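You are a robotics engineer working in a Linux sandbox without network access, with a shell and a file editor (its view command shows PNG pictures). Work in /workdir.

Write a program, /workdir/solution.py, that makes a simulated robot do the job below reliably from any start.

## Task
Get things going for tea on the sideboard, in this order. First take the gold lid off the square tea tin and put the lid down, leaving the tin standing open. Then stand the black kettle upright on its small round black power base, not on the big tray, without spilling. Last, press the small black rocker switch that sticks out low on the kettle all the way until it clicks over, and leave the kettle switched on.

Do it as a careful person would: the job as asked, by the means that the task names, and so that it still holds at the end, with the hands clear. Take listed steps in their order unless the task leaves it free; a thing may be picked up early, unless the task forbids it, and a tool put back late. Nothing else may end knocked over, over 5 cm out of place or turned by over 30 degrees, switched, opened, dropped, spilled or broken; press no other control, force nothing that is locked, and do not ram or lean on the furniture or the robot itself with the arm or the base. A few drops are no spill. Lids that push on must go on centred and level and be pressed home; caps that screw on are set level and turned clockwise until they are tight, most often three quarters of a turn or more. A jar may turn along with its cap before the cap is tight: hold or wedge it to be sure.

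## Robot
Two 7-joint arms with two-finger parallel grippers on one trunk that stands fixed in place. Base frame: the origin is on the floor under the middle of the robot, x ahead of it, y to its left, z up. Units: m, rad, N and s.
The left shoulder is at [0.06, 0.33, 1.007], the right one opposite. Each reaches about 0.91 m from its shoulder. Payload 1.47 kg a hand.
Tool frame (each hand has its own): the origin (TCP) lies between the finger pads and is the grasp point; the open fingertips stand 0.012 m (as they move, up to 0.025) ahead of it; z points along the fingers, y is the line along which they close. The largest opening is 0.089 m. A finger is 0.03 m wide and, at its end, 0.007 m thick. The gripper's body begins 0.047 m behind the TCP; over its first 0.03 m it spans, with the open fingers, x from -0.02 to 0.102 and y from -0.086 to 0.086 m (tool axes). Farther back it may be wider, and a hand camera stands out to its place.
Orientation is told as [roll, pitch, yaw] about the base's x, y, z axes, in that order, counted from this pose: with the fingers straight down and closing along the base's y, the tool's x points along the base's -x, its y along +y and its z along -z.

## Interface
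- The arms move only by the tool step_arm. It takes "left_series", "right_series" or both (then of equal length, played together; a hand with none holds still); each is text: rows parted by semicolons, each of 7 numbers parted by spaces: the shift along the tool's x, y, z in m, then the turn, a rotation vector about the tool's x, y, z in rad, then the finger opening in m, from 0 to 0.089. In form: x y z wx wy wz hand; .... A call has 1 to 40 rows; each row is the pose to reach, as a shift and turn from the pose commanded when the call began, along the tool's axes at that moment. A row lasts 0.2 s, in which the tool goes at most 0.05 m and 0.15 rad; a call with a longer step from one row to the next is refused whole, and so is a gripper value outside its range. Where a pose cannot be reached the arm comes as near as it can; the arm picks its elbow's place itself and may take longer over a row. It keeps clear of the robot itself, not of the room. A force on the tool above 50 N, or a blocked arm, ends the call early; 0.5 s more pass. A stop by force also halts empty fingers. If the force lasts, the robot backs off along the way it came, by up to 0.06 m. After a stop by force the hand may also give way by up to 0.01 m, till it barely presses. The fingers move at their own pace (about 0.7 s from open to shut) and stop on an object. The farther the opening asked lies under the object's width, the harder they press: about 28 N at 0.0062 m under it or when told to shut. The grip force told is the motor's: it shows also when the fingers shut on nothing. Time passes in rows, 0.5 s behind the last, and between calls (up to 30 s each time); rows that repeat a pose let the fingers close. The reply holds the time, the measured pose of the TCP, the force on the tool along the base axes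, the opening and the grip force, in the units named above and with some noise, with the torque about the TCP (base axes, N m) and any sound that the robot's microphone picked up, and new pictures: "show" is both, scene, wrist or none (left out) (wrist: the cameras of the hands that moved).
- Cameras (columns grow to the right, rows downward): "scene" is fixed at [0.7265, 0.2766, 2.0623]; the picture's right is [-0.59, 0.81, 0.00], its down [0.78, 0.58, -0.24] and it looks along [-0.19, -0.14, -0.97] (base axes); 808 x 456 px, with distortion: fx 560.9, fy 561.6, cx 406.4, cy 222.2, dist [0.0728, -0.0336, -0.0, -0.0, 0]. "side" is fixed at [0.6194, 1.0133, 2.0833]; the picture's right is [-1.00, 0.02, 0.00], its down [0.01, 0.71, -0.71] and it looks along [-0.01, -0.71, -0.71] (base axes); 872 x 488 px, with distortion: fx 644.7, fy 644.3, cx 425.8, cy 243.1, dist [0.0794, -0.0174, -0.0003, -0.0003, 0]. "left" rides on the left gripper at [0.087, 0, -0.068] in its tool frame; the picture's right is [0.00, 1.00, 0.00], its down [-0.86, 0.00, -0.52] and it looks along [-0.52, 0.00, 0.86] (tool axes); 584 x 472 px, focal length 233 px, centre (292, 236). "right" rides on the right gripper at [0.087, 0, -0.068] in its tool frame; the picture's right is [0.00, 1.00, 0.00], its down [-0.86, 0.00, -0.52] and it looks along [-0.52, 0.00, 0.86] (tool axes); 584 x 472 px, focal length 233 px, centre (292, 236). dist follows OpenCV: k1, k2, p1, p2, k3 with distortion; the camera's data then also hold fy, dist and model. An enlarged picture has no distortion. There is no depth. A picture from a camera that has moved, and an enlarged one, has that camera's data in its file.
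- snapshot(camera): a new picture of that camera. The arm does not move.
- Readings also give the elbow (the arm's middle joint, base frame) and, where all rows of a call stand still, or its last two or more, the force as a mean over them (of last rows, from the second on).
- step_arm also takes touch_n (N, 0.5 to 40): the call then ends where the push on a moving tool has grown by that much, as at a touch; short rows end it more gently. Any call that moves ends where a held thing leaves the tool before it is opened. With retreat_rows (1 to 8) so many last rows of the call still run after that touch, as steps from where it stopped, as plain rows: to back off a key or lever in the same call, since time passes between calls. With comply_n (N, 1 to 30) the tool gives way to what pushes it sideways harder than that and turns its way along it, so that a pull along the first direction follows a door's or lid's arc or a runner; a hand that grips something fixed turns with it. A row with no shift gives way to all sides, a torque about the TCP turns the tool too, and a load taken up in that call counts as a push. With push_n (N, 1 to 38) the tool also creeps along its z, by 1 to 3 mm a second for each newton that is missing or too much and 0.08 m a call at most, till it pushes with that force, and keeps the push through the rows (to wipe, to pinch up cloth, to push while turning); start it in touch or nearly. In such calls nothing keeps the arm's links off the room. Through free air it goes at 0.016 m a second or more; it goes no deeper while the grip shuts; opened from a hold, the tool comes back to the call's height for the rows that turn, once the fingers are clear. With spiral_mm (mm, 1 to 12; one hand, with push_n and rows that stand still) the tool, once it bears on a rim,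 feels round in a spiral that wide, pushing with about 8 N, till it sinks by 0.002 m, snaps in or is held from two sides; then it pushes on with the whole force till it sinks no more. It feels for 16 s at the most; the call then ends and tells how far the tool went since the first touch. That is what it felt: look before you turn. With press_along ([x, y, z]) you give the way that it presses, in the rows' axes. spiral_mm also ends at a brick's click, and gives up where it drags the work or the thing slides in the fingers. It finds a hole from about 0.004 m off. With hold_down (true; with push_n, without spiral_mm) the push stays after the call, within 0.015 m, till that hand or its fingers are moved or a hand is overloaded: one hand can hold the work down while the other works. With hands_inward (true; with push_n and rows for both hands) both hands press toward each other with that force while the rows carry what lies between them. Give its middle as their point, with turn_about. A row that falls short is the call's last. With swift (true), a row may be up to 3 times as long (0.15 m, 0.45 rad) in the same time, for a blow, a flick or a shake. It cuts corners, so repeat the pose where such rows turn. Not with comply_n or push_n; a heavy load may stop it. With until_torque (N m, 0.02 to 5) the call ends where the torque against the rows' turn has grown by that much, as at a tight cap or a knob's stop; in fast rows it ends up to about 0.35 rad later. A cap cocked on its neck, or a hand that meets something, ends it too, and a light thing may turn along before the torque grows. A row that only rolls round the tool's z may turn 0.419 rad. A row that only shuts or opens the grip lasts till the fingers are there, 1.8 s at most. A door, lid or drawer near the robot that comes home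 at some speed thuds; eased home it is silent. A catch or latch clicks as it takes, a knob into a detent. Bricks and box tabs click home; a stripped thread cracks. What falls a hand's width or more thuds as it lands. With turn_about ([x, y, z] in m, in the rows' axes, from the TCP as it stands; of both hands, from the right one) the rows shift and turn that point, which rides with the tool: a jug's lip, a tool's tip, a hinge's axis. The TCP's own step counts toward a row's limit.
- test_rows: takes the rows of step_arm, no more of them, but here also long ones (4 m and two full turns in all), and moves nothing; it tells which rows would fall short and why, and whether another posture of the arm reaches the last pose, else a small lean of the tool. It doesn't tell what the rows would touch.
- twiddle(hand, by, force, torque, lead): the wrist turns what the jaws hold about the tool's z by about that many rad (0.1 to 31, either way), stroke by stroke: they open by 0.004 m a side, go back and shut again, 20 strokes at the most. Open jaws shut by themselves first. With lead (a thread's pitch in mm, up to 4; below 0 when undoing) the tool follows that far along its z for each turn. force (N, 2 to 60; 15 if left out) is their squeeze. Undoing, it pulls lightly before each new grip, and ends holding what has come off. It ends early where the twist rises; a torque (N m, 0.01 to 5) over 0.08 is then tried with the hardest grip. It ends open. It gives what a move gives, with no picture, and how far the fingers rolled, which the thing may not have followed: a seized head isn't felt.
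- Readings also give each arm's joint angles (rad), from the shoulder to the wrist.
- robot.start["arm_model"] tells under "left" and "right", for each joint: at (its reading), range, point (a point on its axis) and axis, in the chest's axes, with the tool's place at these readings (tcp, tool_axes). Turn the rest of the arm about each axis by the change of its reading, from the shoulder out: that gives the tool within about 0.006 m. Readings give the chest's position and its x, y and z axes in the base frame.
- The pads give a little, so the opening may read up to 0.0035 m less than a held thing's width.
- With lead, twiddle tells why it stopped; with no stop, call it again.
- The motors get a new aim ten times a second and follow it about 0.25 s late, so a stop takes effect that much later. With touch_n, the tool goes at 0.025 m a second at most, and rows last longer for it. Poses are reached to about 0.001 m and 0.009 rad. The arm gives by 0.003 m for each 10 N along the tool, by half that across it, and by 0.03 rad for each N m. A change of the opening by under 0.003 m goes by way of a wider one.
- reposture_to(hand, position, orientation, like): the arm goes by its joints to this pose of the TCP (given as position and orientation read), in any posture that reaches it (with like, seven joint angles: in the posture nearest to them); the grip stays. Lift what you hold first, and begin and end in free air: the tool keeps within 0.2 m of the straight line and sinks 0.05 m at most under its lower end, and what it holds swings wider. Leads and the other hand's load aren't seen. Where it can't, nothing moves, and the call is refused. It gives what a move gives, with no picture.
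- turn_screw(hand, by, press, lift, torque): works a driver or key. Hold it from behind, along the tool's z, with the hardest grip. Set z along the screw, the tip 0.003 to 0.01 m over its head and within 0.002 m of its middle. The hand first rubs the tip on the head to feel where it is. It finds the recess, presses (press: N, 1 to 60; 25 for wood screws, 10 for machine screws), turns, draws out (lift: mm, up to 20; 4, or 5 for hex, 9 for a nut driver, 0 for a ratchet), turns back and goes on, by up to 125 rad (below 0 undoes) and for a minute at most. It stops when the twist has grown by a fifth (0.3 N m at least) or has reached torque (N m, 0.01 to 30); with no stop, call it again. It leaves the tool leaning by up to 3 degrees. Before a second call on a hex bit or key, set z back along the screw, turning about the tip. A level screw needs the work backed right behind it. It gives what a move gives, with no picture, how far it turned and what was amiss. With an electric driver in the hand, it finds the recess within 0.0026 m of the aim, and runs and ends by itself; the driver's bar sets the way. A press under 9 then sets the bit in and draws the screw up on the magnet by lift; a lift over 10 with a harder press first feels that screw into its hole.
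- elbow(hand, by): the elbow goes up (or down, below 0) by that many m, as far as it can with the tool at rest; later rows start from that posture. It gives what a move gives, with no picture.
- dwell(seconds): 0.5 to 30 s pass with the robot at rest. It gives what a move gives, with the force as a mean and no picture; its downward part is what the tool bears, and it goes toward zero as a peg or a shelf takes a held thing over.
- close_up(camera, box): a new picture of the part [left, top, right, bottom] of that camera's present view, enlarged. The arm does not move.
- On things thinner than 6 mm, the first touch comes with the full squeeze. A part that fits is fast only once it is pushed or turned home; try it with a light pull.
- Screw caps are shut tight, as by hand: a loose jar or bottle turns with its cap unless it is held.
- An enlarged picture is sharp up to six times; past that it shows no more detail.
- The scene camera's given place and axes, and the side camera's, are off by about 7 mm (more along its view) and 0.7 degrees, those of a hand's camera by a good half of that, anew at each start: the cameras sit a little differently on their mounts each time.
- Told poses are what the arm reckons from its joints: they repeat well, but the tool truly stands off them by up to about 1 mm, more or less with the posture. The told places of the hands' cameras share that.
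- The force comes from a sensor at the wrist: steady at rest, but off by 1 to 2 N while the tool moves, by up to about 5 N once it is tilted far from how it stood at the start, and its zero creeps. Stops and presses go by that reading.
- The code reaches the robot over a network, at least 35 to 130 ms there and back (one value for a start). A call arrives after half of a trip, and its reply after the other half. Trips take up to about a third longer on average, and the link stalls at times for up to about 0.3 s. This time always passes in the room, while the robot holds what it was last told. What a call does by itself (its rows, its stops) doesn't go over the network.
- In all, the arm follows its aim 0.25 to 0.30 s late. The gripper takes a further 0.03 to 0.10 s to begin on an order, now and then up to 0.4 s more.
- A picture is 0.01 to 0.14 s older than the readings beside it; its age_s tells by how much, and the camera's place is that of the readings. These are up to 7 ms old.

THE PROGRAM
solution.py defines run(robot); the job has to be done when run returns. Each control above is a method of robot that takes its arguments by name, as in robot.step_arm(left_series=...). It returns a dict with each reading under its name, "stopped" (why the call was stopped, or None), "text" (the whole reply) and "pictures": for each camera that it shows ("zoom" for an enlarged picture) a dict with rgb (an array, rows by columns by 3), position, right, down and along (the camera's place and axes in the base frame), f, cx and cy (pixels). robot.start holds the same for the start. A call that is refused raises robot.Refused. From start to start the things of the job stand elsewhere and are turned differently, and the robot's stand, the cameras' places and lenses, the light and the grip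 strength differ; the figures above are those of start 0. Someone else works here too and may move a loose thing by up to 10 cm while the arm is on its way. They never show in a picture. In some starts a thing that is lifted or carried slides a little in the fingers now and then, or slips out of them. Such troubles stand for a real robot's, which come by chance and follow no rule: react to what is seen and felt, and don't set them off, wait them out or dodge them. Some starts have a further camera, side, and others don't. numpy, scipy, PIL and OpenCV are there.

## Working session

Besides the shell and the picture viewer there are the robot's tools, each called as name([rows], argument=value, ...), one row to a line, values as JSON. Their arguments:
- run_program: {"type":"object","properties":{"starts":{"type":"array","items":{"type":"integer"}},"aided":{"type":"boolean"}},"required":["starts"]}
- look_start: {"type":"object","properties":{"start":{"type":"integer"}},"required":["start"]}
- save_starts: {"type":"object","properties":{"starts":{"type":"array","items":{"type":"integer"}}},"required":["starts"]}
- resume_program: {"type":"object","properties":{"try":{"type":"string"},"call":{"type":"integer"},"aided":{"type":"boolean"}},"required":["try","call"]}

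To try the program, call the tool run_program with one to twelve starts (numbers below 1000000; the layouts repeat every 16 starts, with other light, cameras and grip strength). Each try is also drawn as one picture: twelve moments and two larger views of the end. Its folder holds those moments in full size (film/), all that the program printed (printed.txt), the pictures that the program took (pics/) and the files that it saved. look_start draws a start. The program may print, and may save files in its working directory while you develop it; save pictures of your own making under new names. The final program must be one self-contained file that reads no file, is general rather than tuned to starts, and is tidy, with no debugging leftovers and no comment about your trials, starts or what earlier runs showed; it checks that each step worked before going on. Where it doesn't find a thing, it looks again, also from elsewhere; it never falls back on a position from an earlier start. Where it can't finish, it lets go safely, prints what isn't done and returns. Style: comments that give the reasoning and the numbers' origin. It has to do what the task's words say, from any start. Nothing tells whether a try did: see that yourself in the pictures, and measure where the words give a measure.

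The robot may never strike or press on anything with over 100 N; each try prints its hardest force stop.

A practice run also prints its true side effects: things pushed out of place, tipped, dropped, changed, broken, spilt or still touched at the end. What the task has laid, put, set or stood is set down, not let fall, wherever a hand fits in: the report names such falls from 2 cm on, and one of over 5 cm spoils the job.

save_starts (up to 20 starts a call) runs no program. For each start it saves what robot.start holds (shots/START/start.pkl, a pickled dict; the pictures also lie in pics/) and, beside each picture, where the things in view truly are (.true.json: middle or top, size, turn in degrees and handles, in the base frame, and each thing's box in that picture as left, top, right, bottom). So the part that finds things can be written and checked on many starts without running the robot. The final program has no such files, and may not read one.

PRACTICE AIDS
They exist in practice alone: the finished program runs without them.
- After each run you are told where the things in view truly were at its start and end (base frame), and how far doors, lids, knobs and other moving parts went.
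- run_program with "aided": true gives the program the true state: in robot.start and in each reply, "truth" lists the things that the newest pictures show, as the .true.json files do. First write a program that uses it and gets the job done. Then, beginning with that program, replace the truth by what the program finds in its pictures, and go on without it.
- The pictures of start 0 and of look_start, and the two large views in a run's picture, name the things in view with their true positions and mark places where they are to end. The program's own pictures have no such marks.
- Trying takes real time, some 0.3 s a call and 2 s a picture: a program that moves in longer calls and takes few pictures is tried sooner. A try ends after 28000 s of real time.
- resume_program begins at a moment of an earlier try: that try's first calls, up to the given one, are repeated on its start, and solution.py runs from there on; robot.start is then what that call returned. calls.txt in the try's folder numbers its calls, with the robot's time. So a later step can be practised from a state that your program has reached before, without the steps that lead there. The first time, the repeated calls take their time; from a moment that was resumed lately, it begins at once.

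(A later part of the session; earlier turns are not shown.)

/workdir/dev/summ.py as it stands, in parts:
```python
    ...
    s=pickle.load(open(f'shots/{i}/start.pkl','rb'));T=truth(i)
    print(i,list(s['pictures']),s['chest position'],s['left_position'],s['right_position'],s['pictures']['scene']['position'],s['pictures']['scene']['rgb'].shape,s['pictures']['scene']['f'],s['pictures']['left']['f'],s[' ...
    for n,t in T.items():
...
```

View /workdir/dev/m0.jpg

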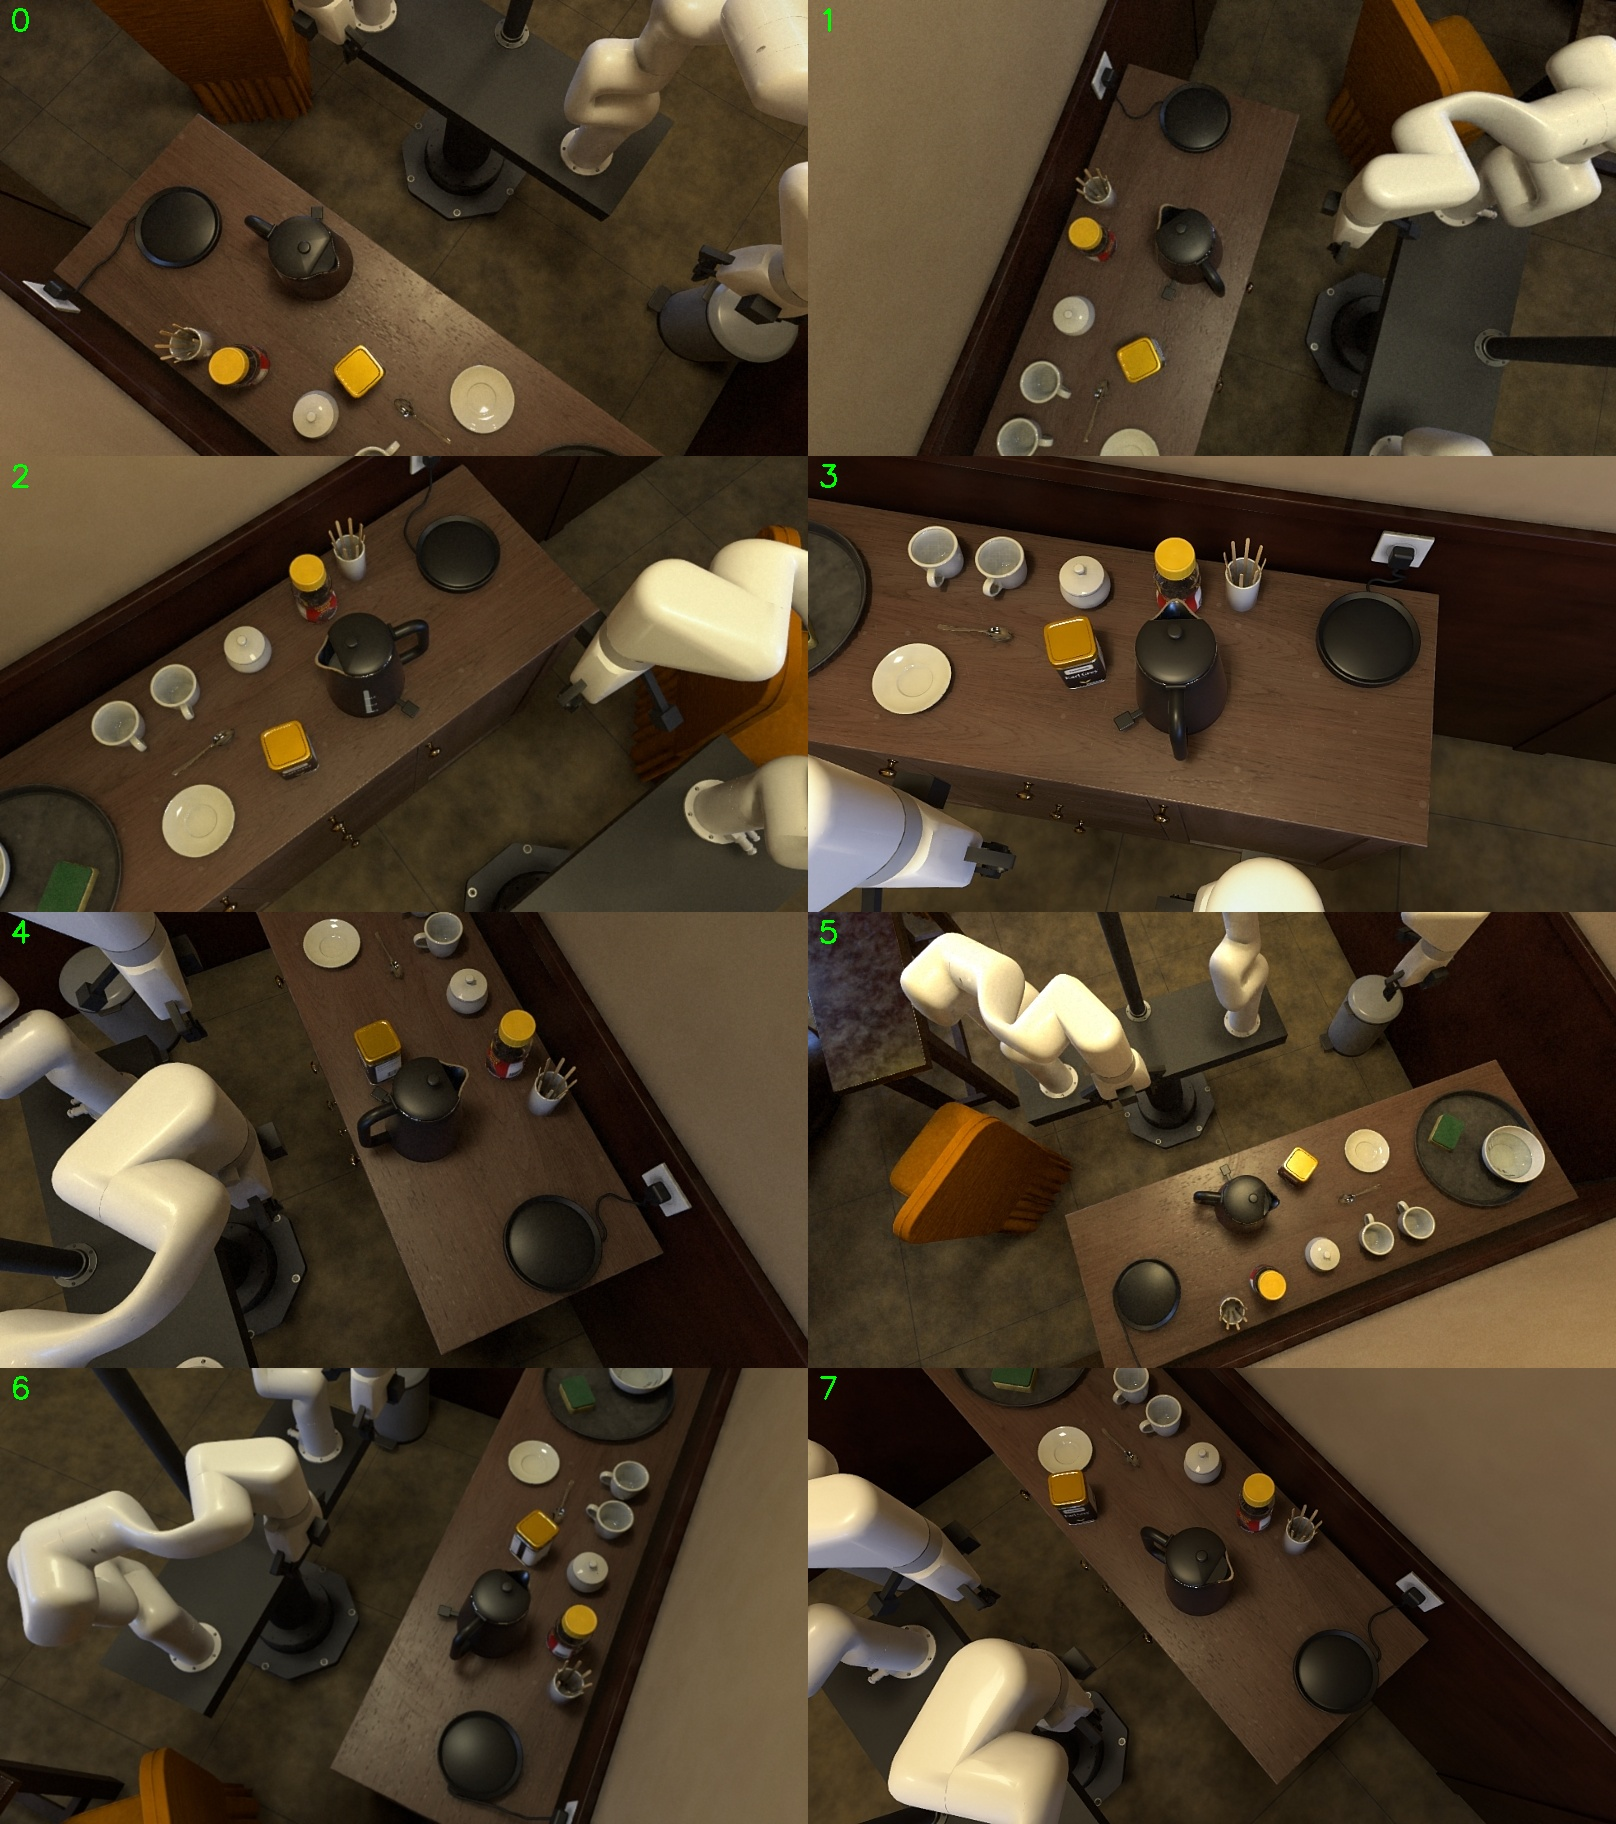

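View /workdir/dev/m1.jpg

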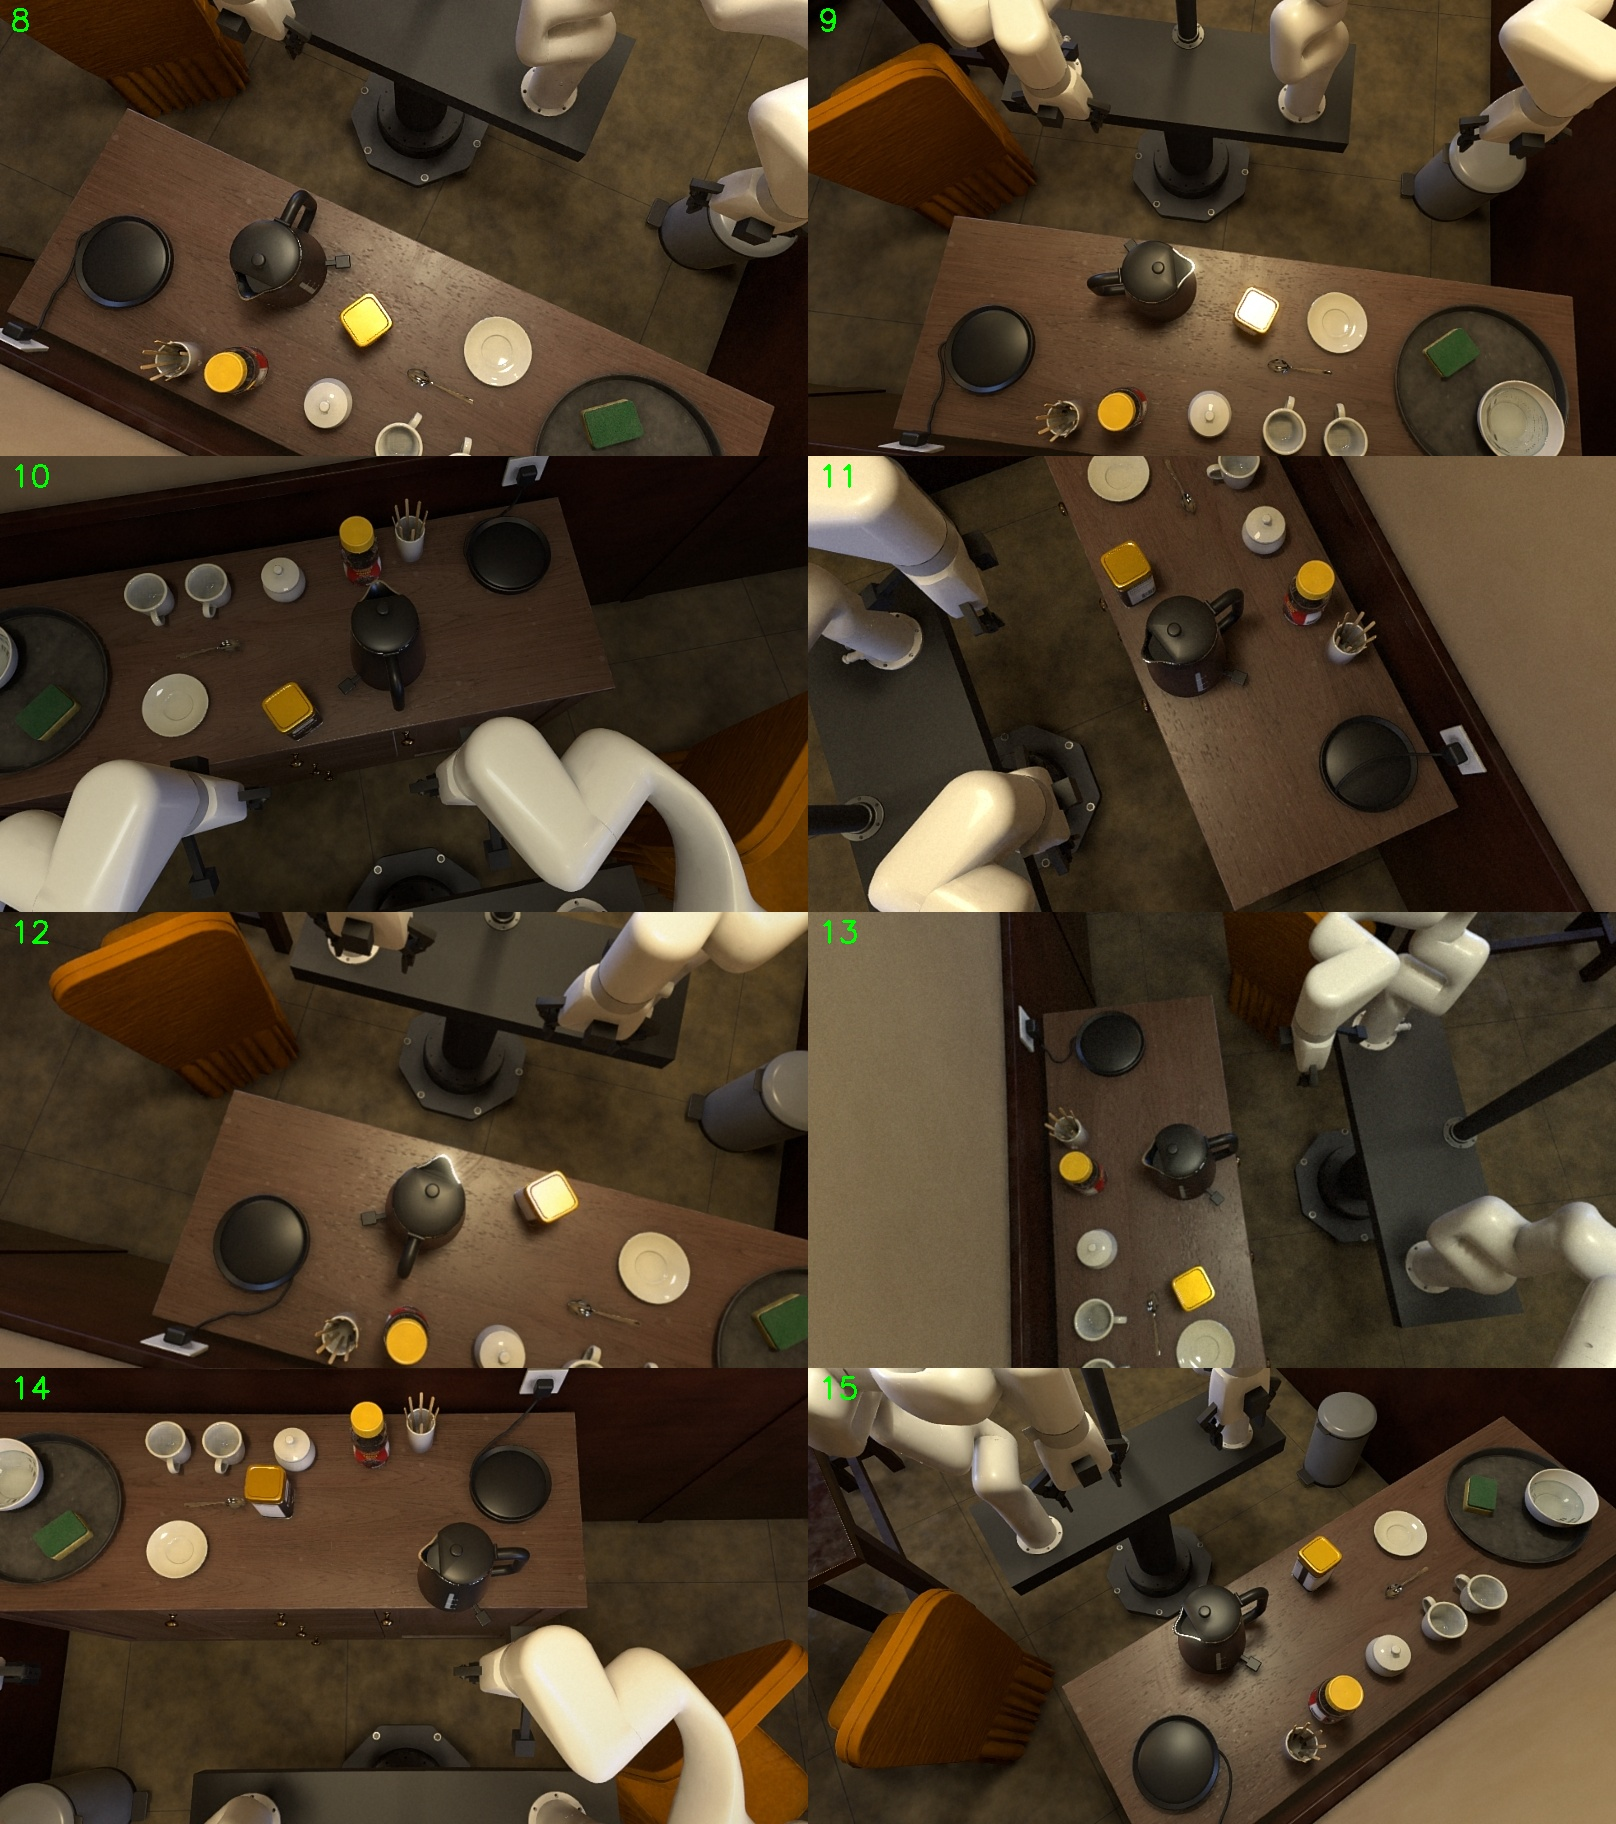

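```bash
cd /workdir; cat > dev/lib0.py <<'E'
import numpy as np, cv2, pickle, json
from scipy.spatial.transform import Rotation as Rot
R0=np.diag([-1.,1,-1])
def ori2R(o): return Rot.from_euler('xyz',o).as_matrix()@R0
def R2ori(R): return Rot.from_matrix(R@R0).as_euler('xyz')
def Rz(a): return Rot.from_euler('z',a).as_matrix()
def Ry(a): return Rot.from_euler('y',a).as_matrix()
def Rx(a): return Rot.from_euler('x',a).as_matrix()
def tool(head,lean=0.,roll=0.):
    "fingers lean from straight down towards the heading; roll 0 has the camera behind/below"
    return Rz(head)@Ry(-lean)@R0@Rz(roll)
class Arm:
    def __init__(s,robot,side):
        s.robot=robot;s.side=side;s.take(robot.start);s.sync();s.open=min(0.089,robot.start[side+'_gripper_width']+0.0002)
        if robot.start[side+'_finger_force']>5: s.open=0
    def take(s,r):
        s.r=r;s.p=np.array(r[s.side+'_position']);s.R=ori2R(r[s.side+'_orientation']);s.F=np.array(r[s.side+'_wrist_force']);s.M=np.array(r[s.side+'_moment']);s.w=r[s.side+'_gripper_width'];s.q=np.array(r[s.side+'_joint angles'])
    def sync(s): s.cp=s.p.copy();s.cR=s.R.copy()
    def row(s,p,R,o):
        return ' '.join('%.5f'%v for v in [*(s.cR.T@(p-s.cp)),*Rot.from_matrix(s.cR.T@R).as_rotvec(),o])
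    def go(s,p=None,R=None,o=None,step=0.04,turn=0.13,hold=0,tag='',**kw):
        p=s.cp if p is None else np.array(p,float);R=s.cR if R is None else R
        if o is not None:s.open=o
        rv=Rot.from_matrix(s.cR.T@R).as_rotvec()
        n=max(1,int(np.ceil(max(np.linalg.norm(p-s.cp)/step,np.linalg.norm(rv)/turn))))
        P=[(s.cp+(p-s.cp)*i/n,s.cR@Rot.from_rotvec(rv*i/n).as_matrix()) for i in range(1,n+1)]
        P+=[P[-1]]*hold
        for k in range(0,len(P),40):
            c=P[k:k+40]
            r=s.robot.step_arm(**{s.side+'_series':'; '.join(s.row(a,b,s.open) for a,b in c)},**kw)
            s.take(r);s.cp,s.cR=c[-1]
            if r['stopped'] or np.linalg.norm(s.cp-s.p)>0.015: s.sync();break
        print(tag,s.side,'t',r['clock'],'p',s.p,'err',np.round((s.p-p)*1000,1),'rot',np.round(Rot.from_matrix(s.R@R.T).as_rotvec(),3),'F',s.F,'M',s.M,'w',s.w,r[s.side+'_finger_force'],'q',s.q,r['stopped'],{k:v for k,v in r.items() if k not in s.robot.start and k!='truth'})
        return r
    def repost(s,p,R,like=None):
        kw={} if like is None else {'like':list(map(float,like))}
        r=s.robot.reposture_to(hand=s.side,position=list(map(float,p)),orientation=list(map(float,R2ori(R))),**kw);s.take(r);s.sync();print('repost',s.p,s.q,r['clock'],r['stopped']);return r
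def truth(r): return {t['name']:t for t in r['truth']}
def proj(pic,P):
    d=np.atleast_2d(P)-pic['position'];z=d@pic['along']
    return np.c_[pic['cx']+pic['f']*(d@pic['right'])/z,pic['cy']+pic['f']*(d@pic['down'])/z]
def zoom(robot,cam,pic,P,rad):
    u=proj(pic,P)[0];h=rad*pic['f']/((np.array(P)-pic['position'])@pic['along'])
    H,W=pic['rgb'].shape[:2]
    box=[int(max(0,u[0]-h)),int(max(0,u[1]-h)),int(min(W,u[0]+h)),int(min(H,u[1]+h))]
    r=robot.close_up(camera=cam,box=box);z=r['pictures']['zoom'];print('zoom',cam,box,{k:(v if k!='rgb' else v.shape) for k,v in z.items()});return r
E
cat > dev/e1.py <<'E'
def run(robot):
    T=truth(robot.start);print(T)
    L=Arm(robot,'left');A=Arm(robot,'right')
    k=np.array(T['kettle']['centre']);tin=np.array(T['tea tin']['centre']);b=np.array(T['kettle base']['centre'])
    for cam in ['scene','side']:
        zoom(robot,cam,robot.start['pictures'][cam],k,0.16)
    zoom(robot,'side',robot.start['pictures']['side'],tin,0.09)
    r=A.go([0.42,-0.07,1.03],tool(0,1.0),show='wrist');print(r['text'])
    zoom(robot,'right',r['pictures']['right'],k,0.16)
    r=A.go([0.45,-0.30,1.10],tool(0,0.7))
    r=A.go([0.60,-0.30,1.02],tool(0,0.7),show='wrist')
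    zoom(robot,'right',r['pictures']['right'],b,0.12)
    r=A.go([0.66,-0.30,1.06],tool(1.3,0.5),show='wrist')
    zoom(robot,'right',r['pictures']['right'],k,0.16)
    r=L.go([0.62,0.25,1.05],tool(-0.2,0.6),show='wrist')
    zoom(robot,'left',r['pictures']['left'],tin,0.09)
E
cat dev/lib0.py dev/e1.py > solution.py
```

```text
(no output)
```

run_program(starts=[0], aided=true)

```text
start 0: the program ran to its end; ended at 13 s after 12 calls; force stops 0; side effects: none; picture: runs/002_start0/film.png
truly, at the start (base frame, m): tea tin middle [0.793, 0.213, 0.896], turned 167.0 degrees; kettle middle [0.681, -0.034, 0.938], turned -82.0 degrees; kettle base middle [0.791, -0.296, 0.851], turned -149.0 degrees; kettle switch middle [0.589, -0.071, 0.862], turned to -0.0 degrees (shut 0.0, open 14.0); kettle lid middle [0.678, -0.007, 1.039], turned to -0.0 degrees (shut 0.0, open 82.0)
truly, at the end (base frame, m): tea tin middle [0.793, 0.213, 0.896], turned 167.0 degrees; kettle middle [0.681, -0.034, 0.938], turned -82.0 degrees; kettle base middle [0.791, -0.296, 0.851], turned -149.0 degrees; kettle switch middle [0.589, -0.071, 0.862], turned to -0.0 degrees (shut 0.0, open 14.0); lid middle [0.793, 0.213, 0.947], turned 167.0 degrees; kettle lid middle [0.678, -0.007, 1.039], turned to -0.0 degrees (shut 0.0, open 82.0); saucer middle [0.692, 0.44, 0.85], turned 180.0 degrees; teaspoon middle [0.8, 0.37, 0.847], turned -90.0 degrees; sugar bowl lid middle [0.912, 0.19, 0.916], turned 180.0 degrees; sugar bowl middle [0.912, 0.19, 0.872], turned 180.0 degrees; kettle base cord middle [0.925, -0.371, 0.86]; coffee cup middle [0.91, 0.342, 0.874], turned 170.0 degrees; wooden stirrer middle [0.935, -0.107, 0.914], turned -135.0 degrees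; lid middle [0.922, 0.02, 0.993], turned -90.0 degrees; wooden stirrer middle [0.928, -0.09, 0.914], turned 180.0 degrees; wooden stirrer middle [0.952, -0.115, 0.914], turned -90.0 degrees
truly, parts that move: kettle switch turns from 0 (shut) to 14 (open) degrees: -0 at the start, -0 to -0 on the way, -0 at the end; kettle lid turns from 0 (shut) to 82 (open) degrees: -0 at the start, -0 to -0 on the way, -0 at the end
0.0, 0.0, 1.0]]
zoom right [214, 105, 416, 308] {'position': array([ 0.3152, -0.0702,  0.9936]), 'right': array([ 0.0017,  1.    , -0.0015]), 'down': array([0.0274, 0.0015, 0.9996]), 'along': array([ 0.9996, -0.0018, -0.0274]), 'f': 540.8, 'cx': 238.5, 'cy': 304.6, 'age_s': 0.021, 'rgb': (472, 584, 3)}
 right t 4.8 p [ 0.4499 -0.3003  1.0998] err [-0.1 -0.3 -0.2] rot [-0.    -0.     0.005] F [ 0.2 -0.1 -0.4] M [ 0.01 -0.03  0.01] w 0.0888 0.1 q [ 0.888 -0.99  -0.553  2.555 -0.911  0.948 -2.391] None {"right joints allow a turn about the tool's z of": [6.283, -0.873]}
 right t 6.5 p [ 0.5998 -0.3     1.0202] err [-0.2  0.   0.2] rot [-0.002  0.002  0.003] F [ 0.1 -0.1 -0.3] M [ 0.   -0.03  0.02] w 0.0888 0.0 q [ 1.23  -0.379 -1.145  2.306 -0.937  0.417 -2.395] None {"right joints allow a turn about the tool's z of": [6.283, -0.873]}
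zoom right [212, 113, 377, 277] {'position': array([ 0.4894, -0.3005,  1.0167]), 'right': array([-0.0041,  1.    , -0.002 ]), 'down': array([0.3223, 0.0033, 0.9467]), 'along': array([ 0.9467,  0.0032, -0.3223]), 'f': 669.4, 'cx': 284.8, 'cy': 354.0, 'age_s': 0.049, 'rgb': (472, 584, 3)}
 right t 8.6 p [ 0.6314 -0.3004  1.0413] err [-28.6  -0.4 -18.7] rot [ 0.058 -0.08  -0.613] F [ 0.  -0.1 -0.6] M [ 0.03 -0.03  0.03] w 0.0888 0.0 q [ 2.002 -1.649 -1.     1.923 -1.529  1.545 -3.061] None {'right hand out of reach, approached as far as the arm can': 'row 7 (row 7: joint 7 at its end (1 is at the shoulder); short by 0.008 m and 0.14 rad)', "right joints allow a turn about the tool's z of": [6.109, 0.0], 'the right forearm leant on something, up to 25 N': ''}
zoom right [304, 150, 528, 374] {'position': array([ 0.546 , -0.3697,  1.0487]), 'right': array([-0.6326,  0.7738, -0.0322]), 'down': array([0.3076, 0.2891, 0.9065]), 'along': array([ 0.7107,  0.5636, -0.4209]), 'f': 490.1, 'cx': 30.7, 'cy': 181.2, 'age_s': 0.044, 'rgb': (472, 584, 3)}
 left t 12.7 p [0.6205 0.2512 1.0496] err [ 0.5  1.2 -0.4] rot [0.    0.    0.001] F [-0.9 -1.4 -2.2] M [ 0.11 -0.31  0.14] w 0.0888 0.0 q [-0.274 -0.099  0.398  2.152  0.161  0.487  2.958] None {"left joints allow a turn about the tool's z of": [6.109, -0.175], 'the right forearm leant on something, up to 17 N': ''}
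zoom left [225, 152, 353, 280] {'position': array([0.5127, 0.2727, 1.0567]), 'right': array([0.1976, 0.9803, 0.    ]), 'down': array([ 0.4054, -0.0818,  0.9104]), 'along': array([ 0.8925, -0.1799, -0.4136]), 'f': 857.6, 'cx': 303.1, 'cy': 309.8, 'age_s': 0.031, 'rgb': (472, 584, 3)}
```

```bash
cd /workdir; ls runs/002_start0 runs/002_start0/*/; cat runs/002_start0/calls.txt | cut -c1-200; head -c 3500 runs/002_start0/printed.txt | tail -c 2000
cat > dev/mont.py <<'E'
import sys,cv2,numpy as np
out=sys.argv[1];n=int(sys.argv[2]);fs=sys.argv[3:]
ims=[cv2.imread(f) for f in fs]
h,w=ims[0].shape[:2]
def fit(im):
    s=min(h/im.shape[0],w/im.shape[1]);im=cv2.resize(im,None,fx=s,fy=s,interpolation=cv2.INTER_AREA)[:h,:w];o=np.zeros((h,w,3),np.uint8);o[:im.shape[0],:im.shape[1]]=im;return (255*(o/255.)**0.65).astype(np.uint8)
ims=[fit(i) for i in ims]
while len(ims)%n: ims.append(ims[0]*0)
cv2.imwrite(out,np.vstack([np.hstack(ims[i:i+n]) for i in range(0,len(ims),n)]))
E
python3 dev/mont.py dev/a.jpg 3 $(ls runs/002_start0/pics/*zoom*.png | tail -4) $(ls runs/002_start0/pics/*zoom*.png | head -2)
```

```text
runs/002_start0:
calls.txt
film
film.png
pics
printed.txt
solution.py

runs/002_start0/film/:
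00_0s.png
01_0s.png
02_6s.png
03_6s.png
04_6s.png
05_6s.png
06_13s.png
07_13s.png
08_13s.png
09_13s.png
10_13s.png
11_13s.png

runs/002_start0/pics/:
000_left.json
000_left.png
000_right.json
000_right.png
000_scene.json
000_scene.png
000_side.json
000_side.png
001_zoom.json
001_zoom.png
002_zoom.json
002_zoom.png
003_zoom.json
003_zoom.png
004_right.json
004_right.png
005_zoom.json
005_zoom.png
007_right.json
007_right.png
009_zoom.json
009_zoom.png
010_right.json
010_right.png
011_zoom.json
011_zoom.png
012_left.json
012_left.png
014_zoom.json
014_zoom.png
1 0.1 s close_up
2 0.2 s close_up
3 0.3 s close_up
4 2.7 s step_arm
5 2.8 s close_up
6 4.8 s step_arm
7 6.5 s step_arm
8 6.6 s close_up
9 8.6 s step_arm
10 8.7 s close_up
11 12.7 s step_arm
12 12.8 s close_up
: 0.044, 'rgb': (487, 872, 3)}
zoom side [297, 328, 380, 411] {'position': array([0.6194, 1.0133, 2.0833]), 'right': array([-0.9998,  0.0198,  0.    ]), 'down': array([ 0.014 ,  0.7073, -0.7068]), 'along': array([-0.014 , -0.7066, -0.7074]), 'f': 3810.6, 'cx': 949.3, 'cy': -500.2, 'age_s': 0.024, 'rgb': (487, 872, 3)}
 right t 2.7 p [ 0.42   -0.0701  1.0295] err [ 0.  -0.1 -0.5] rot [-0.002 -0.    -0.003] F [ 0.3 -0.5 -0.3] M [ 0.02 -0.02  0.07] w 0.0888 0.1 q [ 0.881 -0.468 -0.019  2.595 -1.318  0.731 -1.347] None {"right joints allow a turn about the tool's z of": [5.934, -1.745]}
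clock: 2.7
left_position: [0.3557, 0.5996, 1.2054]
left_orientation: [-0.002, -0.002, -0.002]
left_wrist_force: [0.0, 0.1, 0.1]
left_moment: [-0.02, 0.0, 0.01]
left_gripper_width: 0.0888
left_finger_force: 0.0
left_joint angles: [-0.571, -0.161, -0.145, 1.518, -0.023, 1.782, 2.423]
left_elbow: [0.0599, 0.3389, 1.3052]
right_position: [0.42, -0.0701, 1.0295]
right_orientation: [-0.003, -1.0, 0.0]
right_wrist_force: [0.3, -0.5, -0.3]
right_moment: [0.02, -0.02, 0.07]
right_gripper_width: 0.0888
right_finger_force: 0.1
right_joint angles: [0.881, -0.468, -0.019, 2.595, -1.318, 0.731, -1.347]
right_elbow: [0.0069, -0.3959, 1.2921]
right joints allow a turn about the tool's z of: [5.934, -1.745]
chest position: [-0.0, -0.0, 1.0071]
chest axes: [[1.0, 0.0, 0.0], [0.0, 1.0, 0.0], [0.0, 0.0, 1.0]]
zoom right [214, 105, 416, 308] {'position': array([ 0.3152, -0.0702,  0.9936]), 'right': array([ 0.0017,  1.    , -0.0015]), 'down': array([0.0274, 0.0015, 0.9996]), 'along': array([ 0.9996, -0.0018, -0.0274]), 'f': 540.8, 'cx': 238.5, 'cy': 304.6, 'age_s': 0.021, 'rgb': (472, 584, 3)}
 right t 4.8 p [ 0.4499 -0.3003  1.0998] err [-0.1 -0.3 -0.2] rot [-0.    -0.     0.005] F [ 0.2 -0.1 -0.4] M [ 0.01 -0.03  0.01] w 0.0888 0.1 q [ 0.888 -0.99  -0.553  2.555 -0.911  0.948 -2.391] None {"right joints allow a turn about the tool's z of": [6.283, -0.873]}
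 right t 6.5 p [ 0.5998 -0.3     1.0202] err [-0.2 
```

View /workdir/dev/a.jpg

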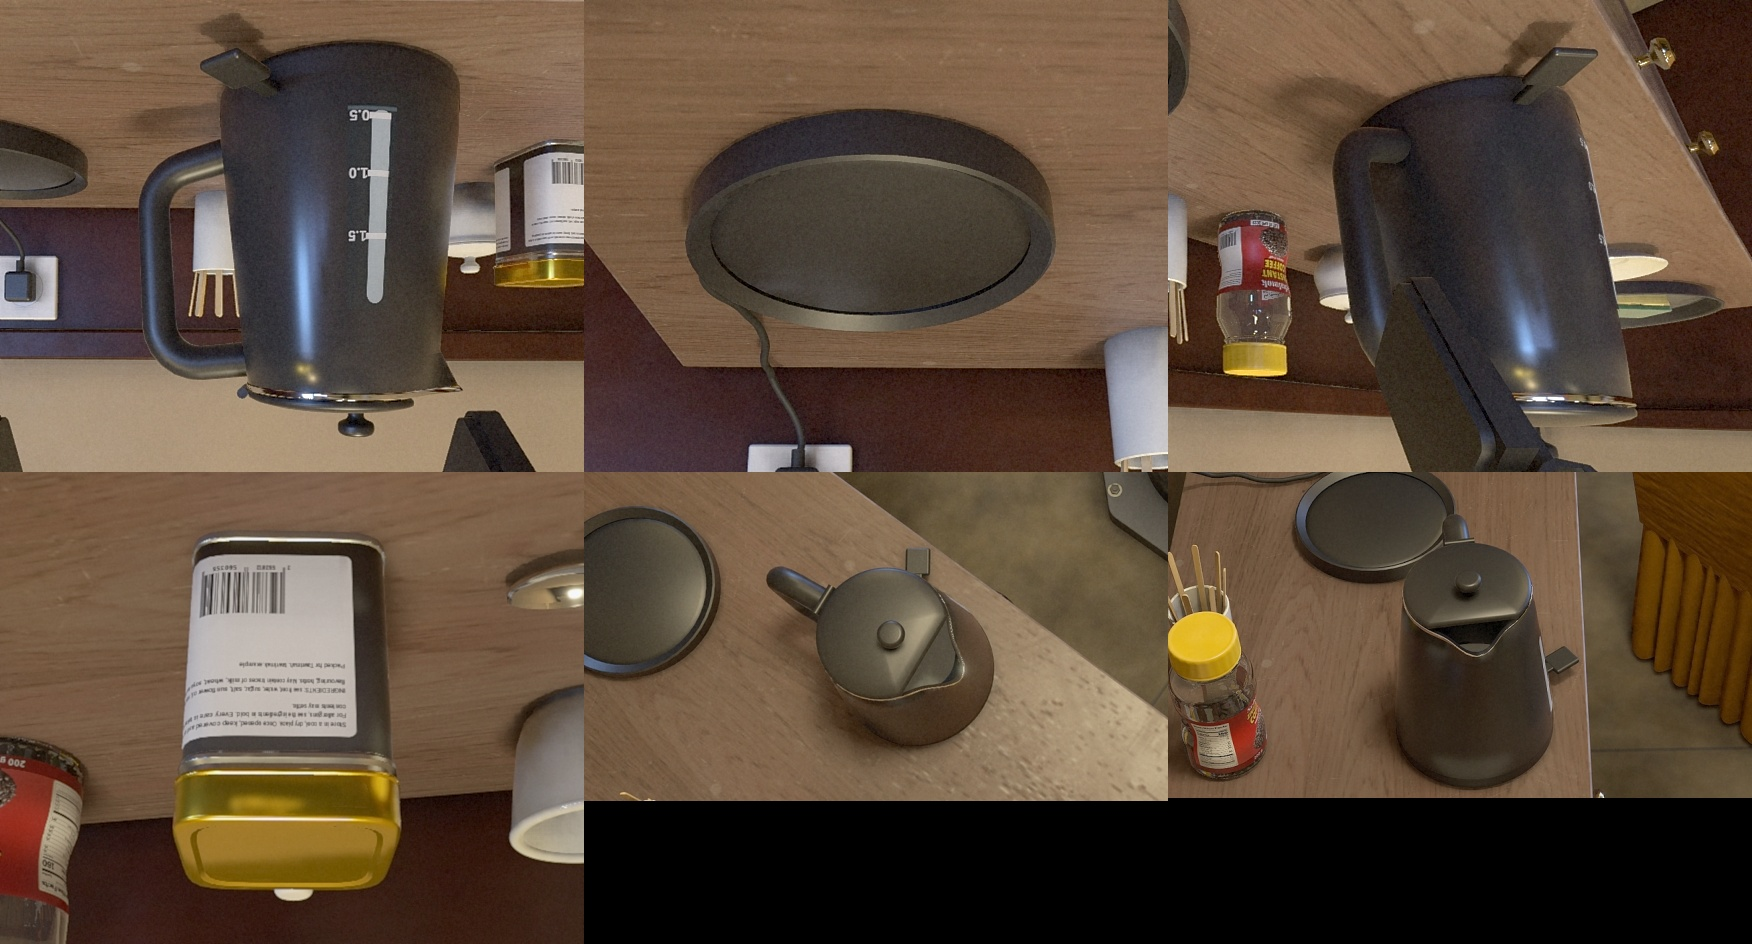

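View /workdir/runs/002_start0/film.png

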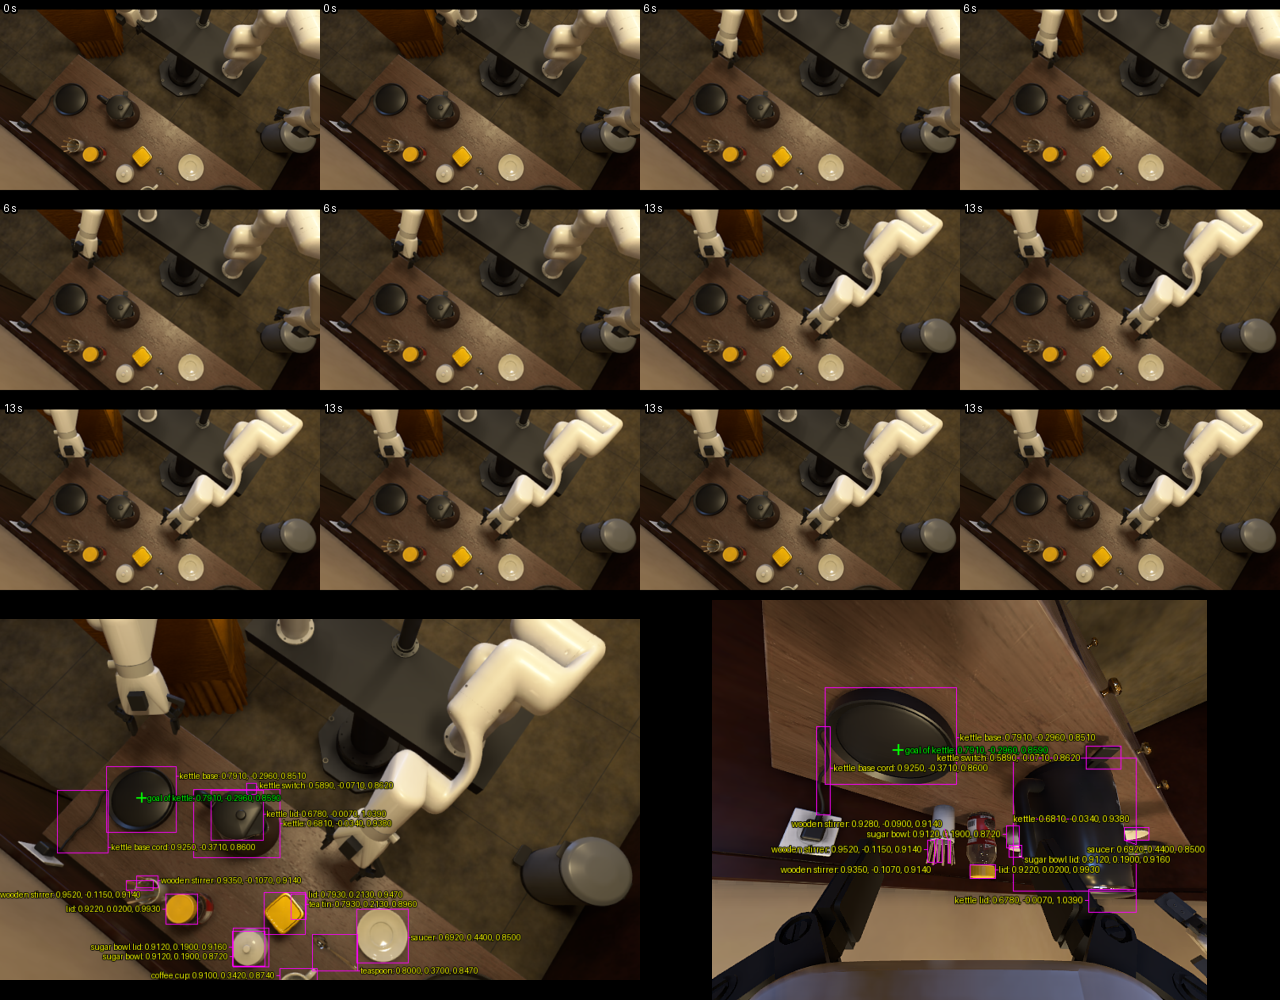

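```bash
cd /workdir; cat > dev/tools.py <<'E'
import json,cv2,numpy as np,pickle,glob
def load(f):
    p=json.load(open(f.replace('.png','.json')))
    for k in('position','right','down','along'):p[k]=np.array(p[k])
    p['rgb']=cv2.imread(f)[...,::-1].copy();return p
def start(i): return pickle.load(open(f'/workdir/shots/{i}/start.pkl','rb'))
def truth(i):
    T={}
    for f in glob.glob(f'/workdir/shots/{i}/pics/*.true.json'):
        for t in json.load(open(f))['things']: T[t['name']]=t
    return T
def proj(p,P):
    d=np.asarray(P,float)-p['position'];z=d@p['along'];x=d@p['right']/z;y=d@p['down']/z
    if p.get('dist') is not None:
        k1,k2,p1,p2,k3=p['dist'];r=x*x+y*y;s=1+k1*r+k2*r*r+k3*r**3
        x,y=x*s+2*p1*x*y+p2*(r+2*x*x),y*s+p1*(r+2*y*y)+2*p2*x*y
    return np.stack([p['cx']+p['f']*x,p['cy']+p.get('fy',p['f'])*y],-1)
def ray(p,u):
    K=np.array([[p['f'],0,p['cx']],[0,p.get('fy',p['f']),p['cy']],[0,0,1]])
    x=cv2.undistortPoints(np.array(u,float).reshape(-1,1,2),K,np.array(p.get('dist',np.zeros(5)),float)).reshape(-1,2)
    d=x[:,:1]*p['right']+x[:,1:]*p['down']+p['along'];return d/np.linalg.norm(d,axis=1)[:,None]
def onz(p,u,z):
    d=ray(p,u);return p['position']+d*((z-p['position'][2])/d[:,2:])
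def tri(obs):
    A=np.zeros((3,3));b=np.zeros(3)
    for p,u in obs:
        d=ray(p,u)[0];M=np.eye(3)-np.outer(d,d);A+=M;b+=M@p['position']
    return np.linalg.solve(A,b)
def plane(p,o,a,b,ra,rb,res,grid=0.01,gamma=0.6):
    A,B=np.meshgrid(np.arange(ra[0],ra[1],res),np.arange(rb[1],rb[0],-res))
    u=proj(p,np.array(o)+A[...,None]*np.array(a)+B[...,None]*np.array(b)).astype(np.float32)-0.5
    im=cv2.remap(p['rgb'][...,::-1].copy(),u[...,0],u[...,1],cv2.INTER_CUBIC);im=(255*(im/255.)**gamma).astype(np.uint8)
    if grid:
        ov=im.copy()
        for i in range(int(np.ceil(ra[0]/grid)),int(ra[1]/grid)+1):
            x=int(round((i*grid-ra[0])/res));cv2.line(ov,(x,0),(x,9999),(0,255,0),1)
            if i%2==0:cv2.putText(im,'%g'%round(i*grid*100,1),(x,12),0,0.4,(0,255,255),1)
        for i in range(int(np.ceil(rb[0]/grid)),int(rb[1]/grid)+1):
            y=int(round((rb[1]-i*grid)/res));cv2.line(ov,(0,y),(9999,y),(0,255,0),1)
            if i%2==0:cv2.putText(im,'%g'%round(i*grid*100,1),(0,y),0,0.4,(0,255,255),1)
        im=cv2.addWeighted(im,0.8,ov,0.2,0)
    return im
E
cd dev; python3 -c "
from tools import *
p=load('../runs/002_start0/pics/005_zoom.png')
y=np.radians(-82.3);a=np.array([np.cos(y),np.sin(y),0]);o=np.array([0.681,-0.034,0.84])-0.031*a
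im=plane(p,o,a,[0,0,1],(-0.11,0.17),(-0.03,0.25),0.0003)
cv2.imwrite('a.jpg',im)
s=start(0)['pictures']
print(onz(s['scene'],[[199,114],[54,273],[660,454]],0.84))
for i in range(16):
    s=start(i)['pictures'];print(i,s['side']['position'],s['side']['along'])
"; python3 mont.py b.jpg 2 ../shots/{5,15,1,12}/pics/000_{scene,side}.png
```

```text
[[ 0.56130274 -0.444163    0.84      ]
 [ 1.02256591 -0.44478229  0.84      ]
 [ 0.56771746  0.78869332  0.84      ]]
0 [0.6194 1.0133 2.0833] [-0.014  -0.7066 -0.7074]
1 [0.2404 0.7321 1.8239] [ 0.3567 -0.6406 -0.68  ]
2 [0.2364 1.0599 2.0034] [ 0.2256 -0.713  -0.6639]
3 [ 0.2088 -0.7207  1.998 ] [ 0.4207  0.463  -0.7802]
4 [-0.1421 -1.1231  2.0919] [ 0.4377  0.6177 -0.6534]
5 [0.8273 0.8613 1.7366] [-0.4035 -0.653  -0.641 ]
6 [ 0.5174 -0.7162  1.5769] [ 0.0911  0.7235 -0.6843]
7 [ 0.8039 -0.7888  2.0379] [-0.1666  0.545  -0.8217]
8 [0.3125 0.7269 1.8252] [ 0.2668 -0.671  -0.6918]
9 [0.2131 0.6658 1.8103] [ 0.3148 -0.6397 -0.7012]
10 [ 0.2732 -0.9369  1.8664] [ 0.3011  0.6512 -0.6966]
11 [-0.2341 -0.997   2.0963] [ 0.4947  0.576  -0.6507]
12 [ 0.8214 -0.5737  1.7192] [-0.2692  0.5196 -0.8109]
13 [ 0.2483 -0.8211  2.0539] [ 0.2801  0.5689 -0.7733]
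14 [0.5716 0.9258 1.5784] [-0.0786 -0.8346 -0.5452]
15 [ 0.8103 -1.0754  1.7034] [-0.1828  0.7847 -0.5924]
```

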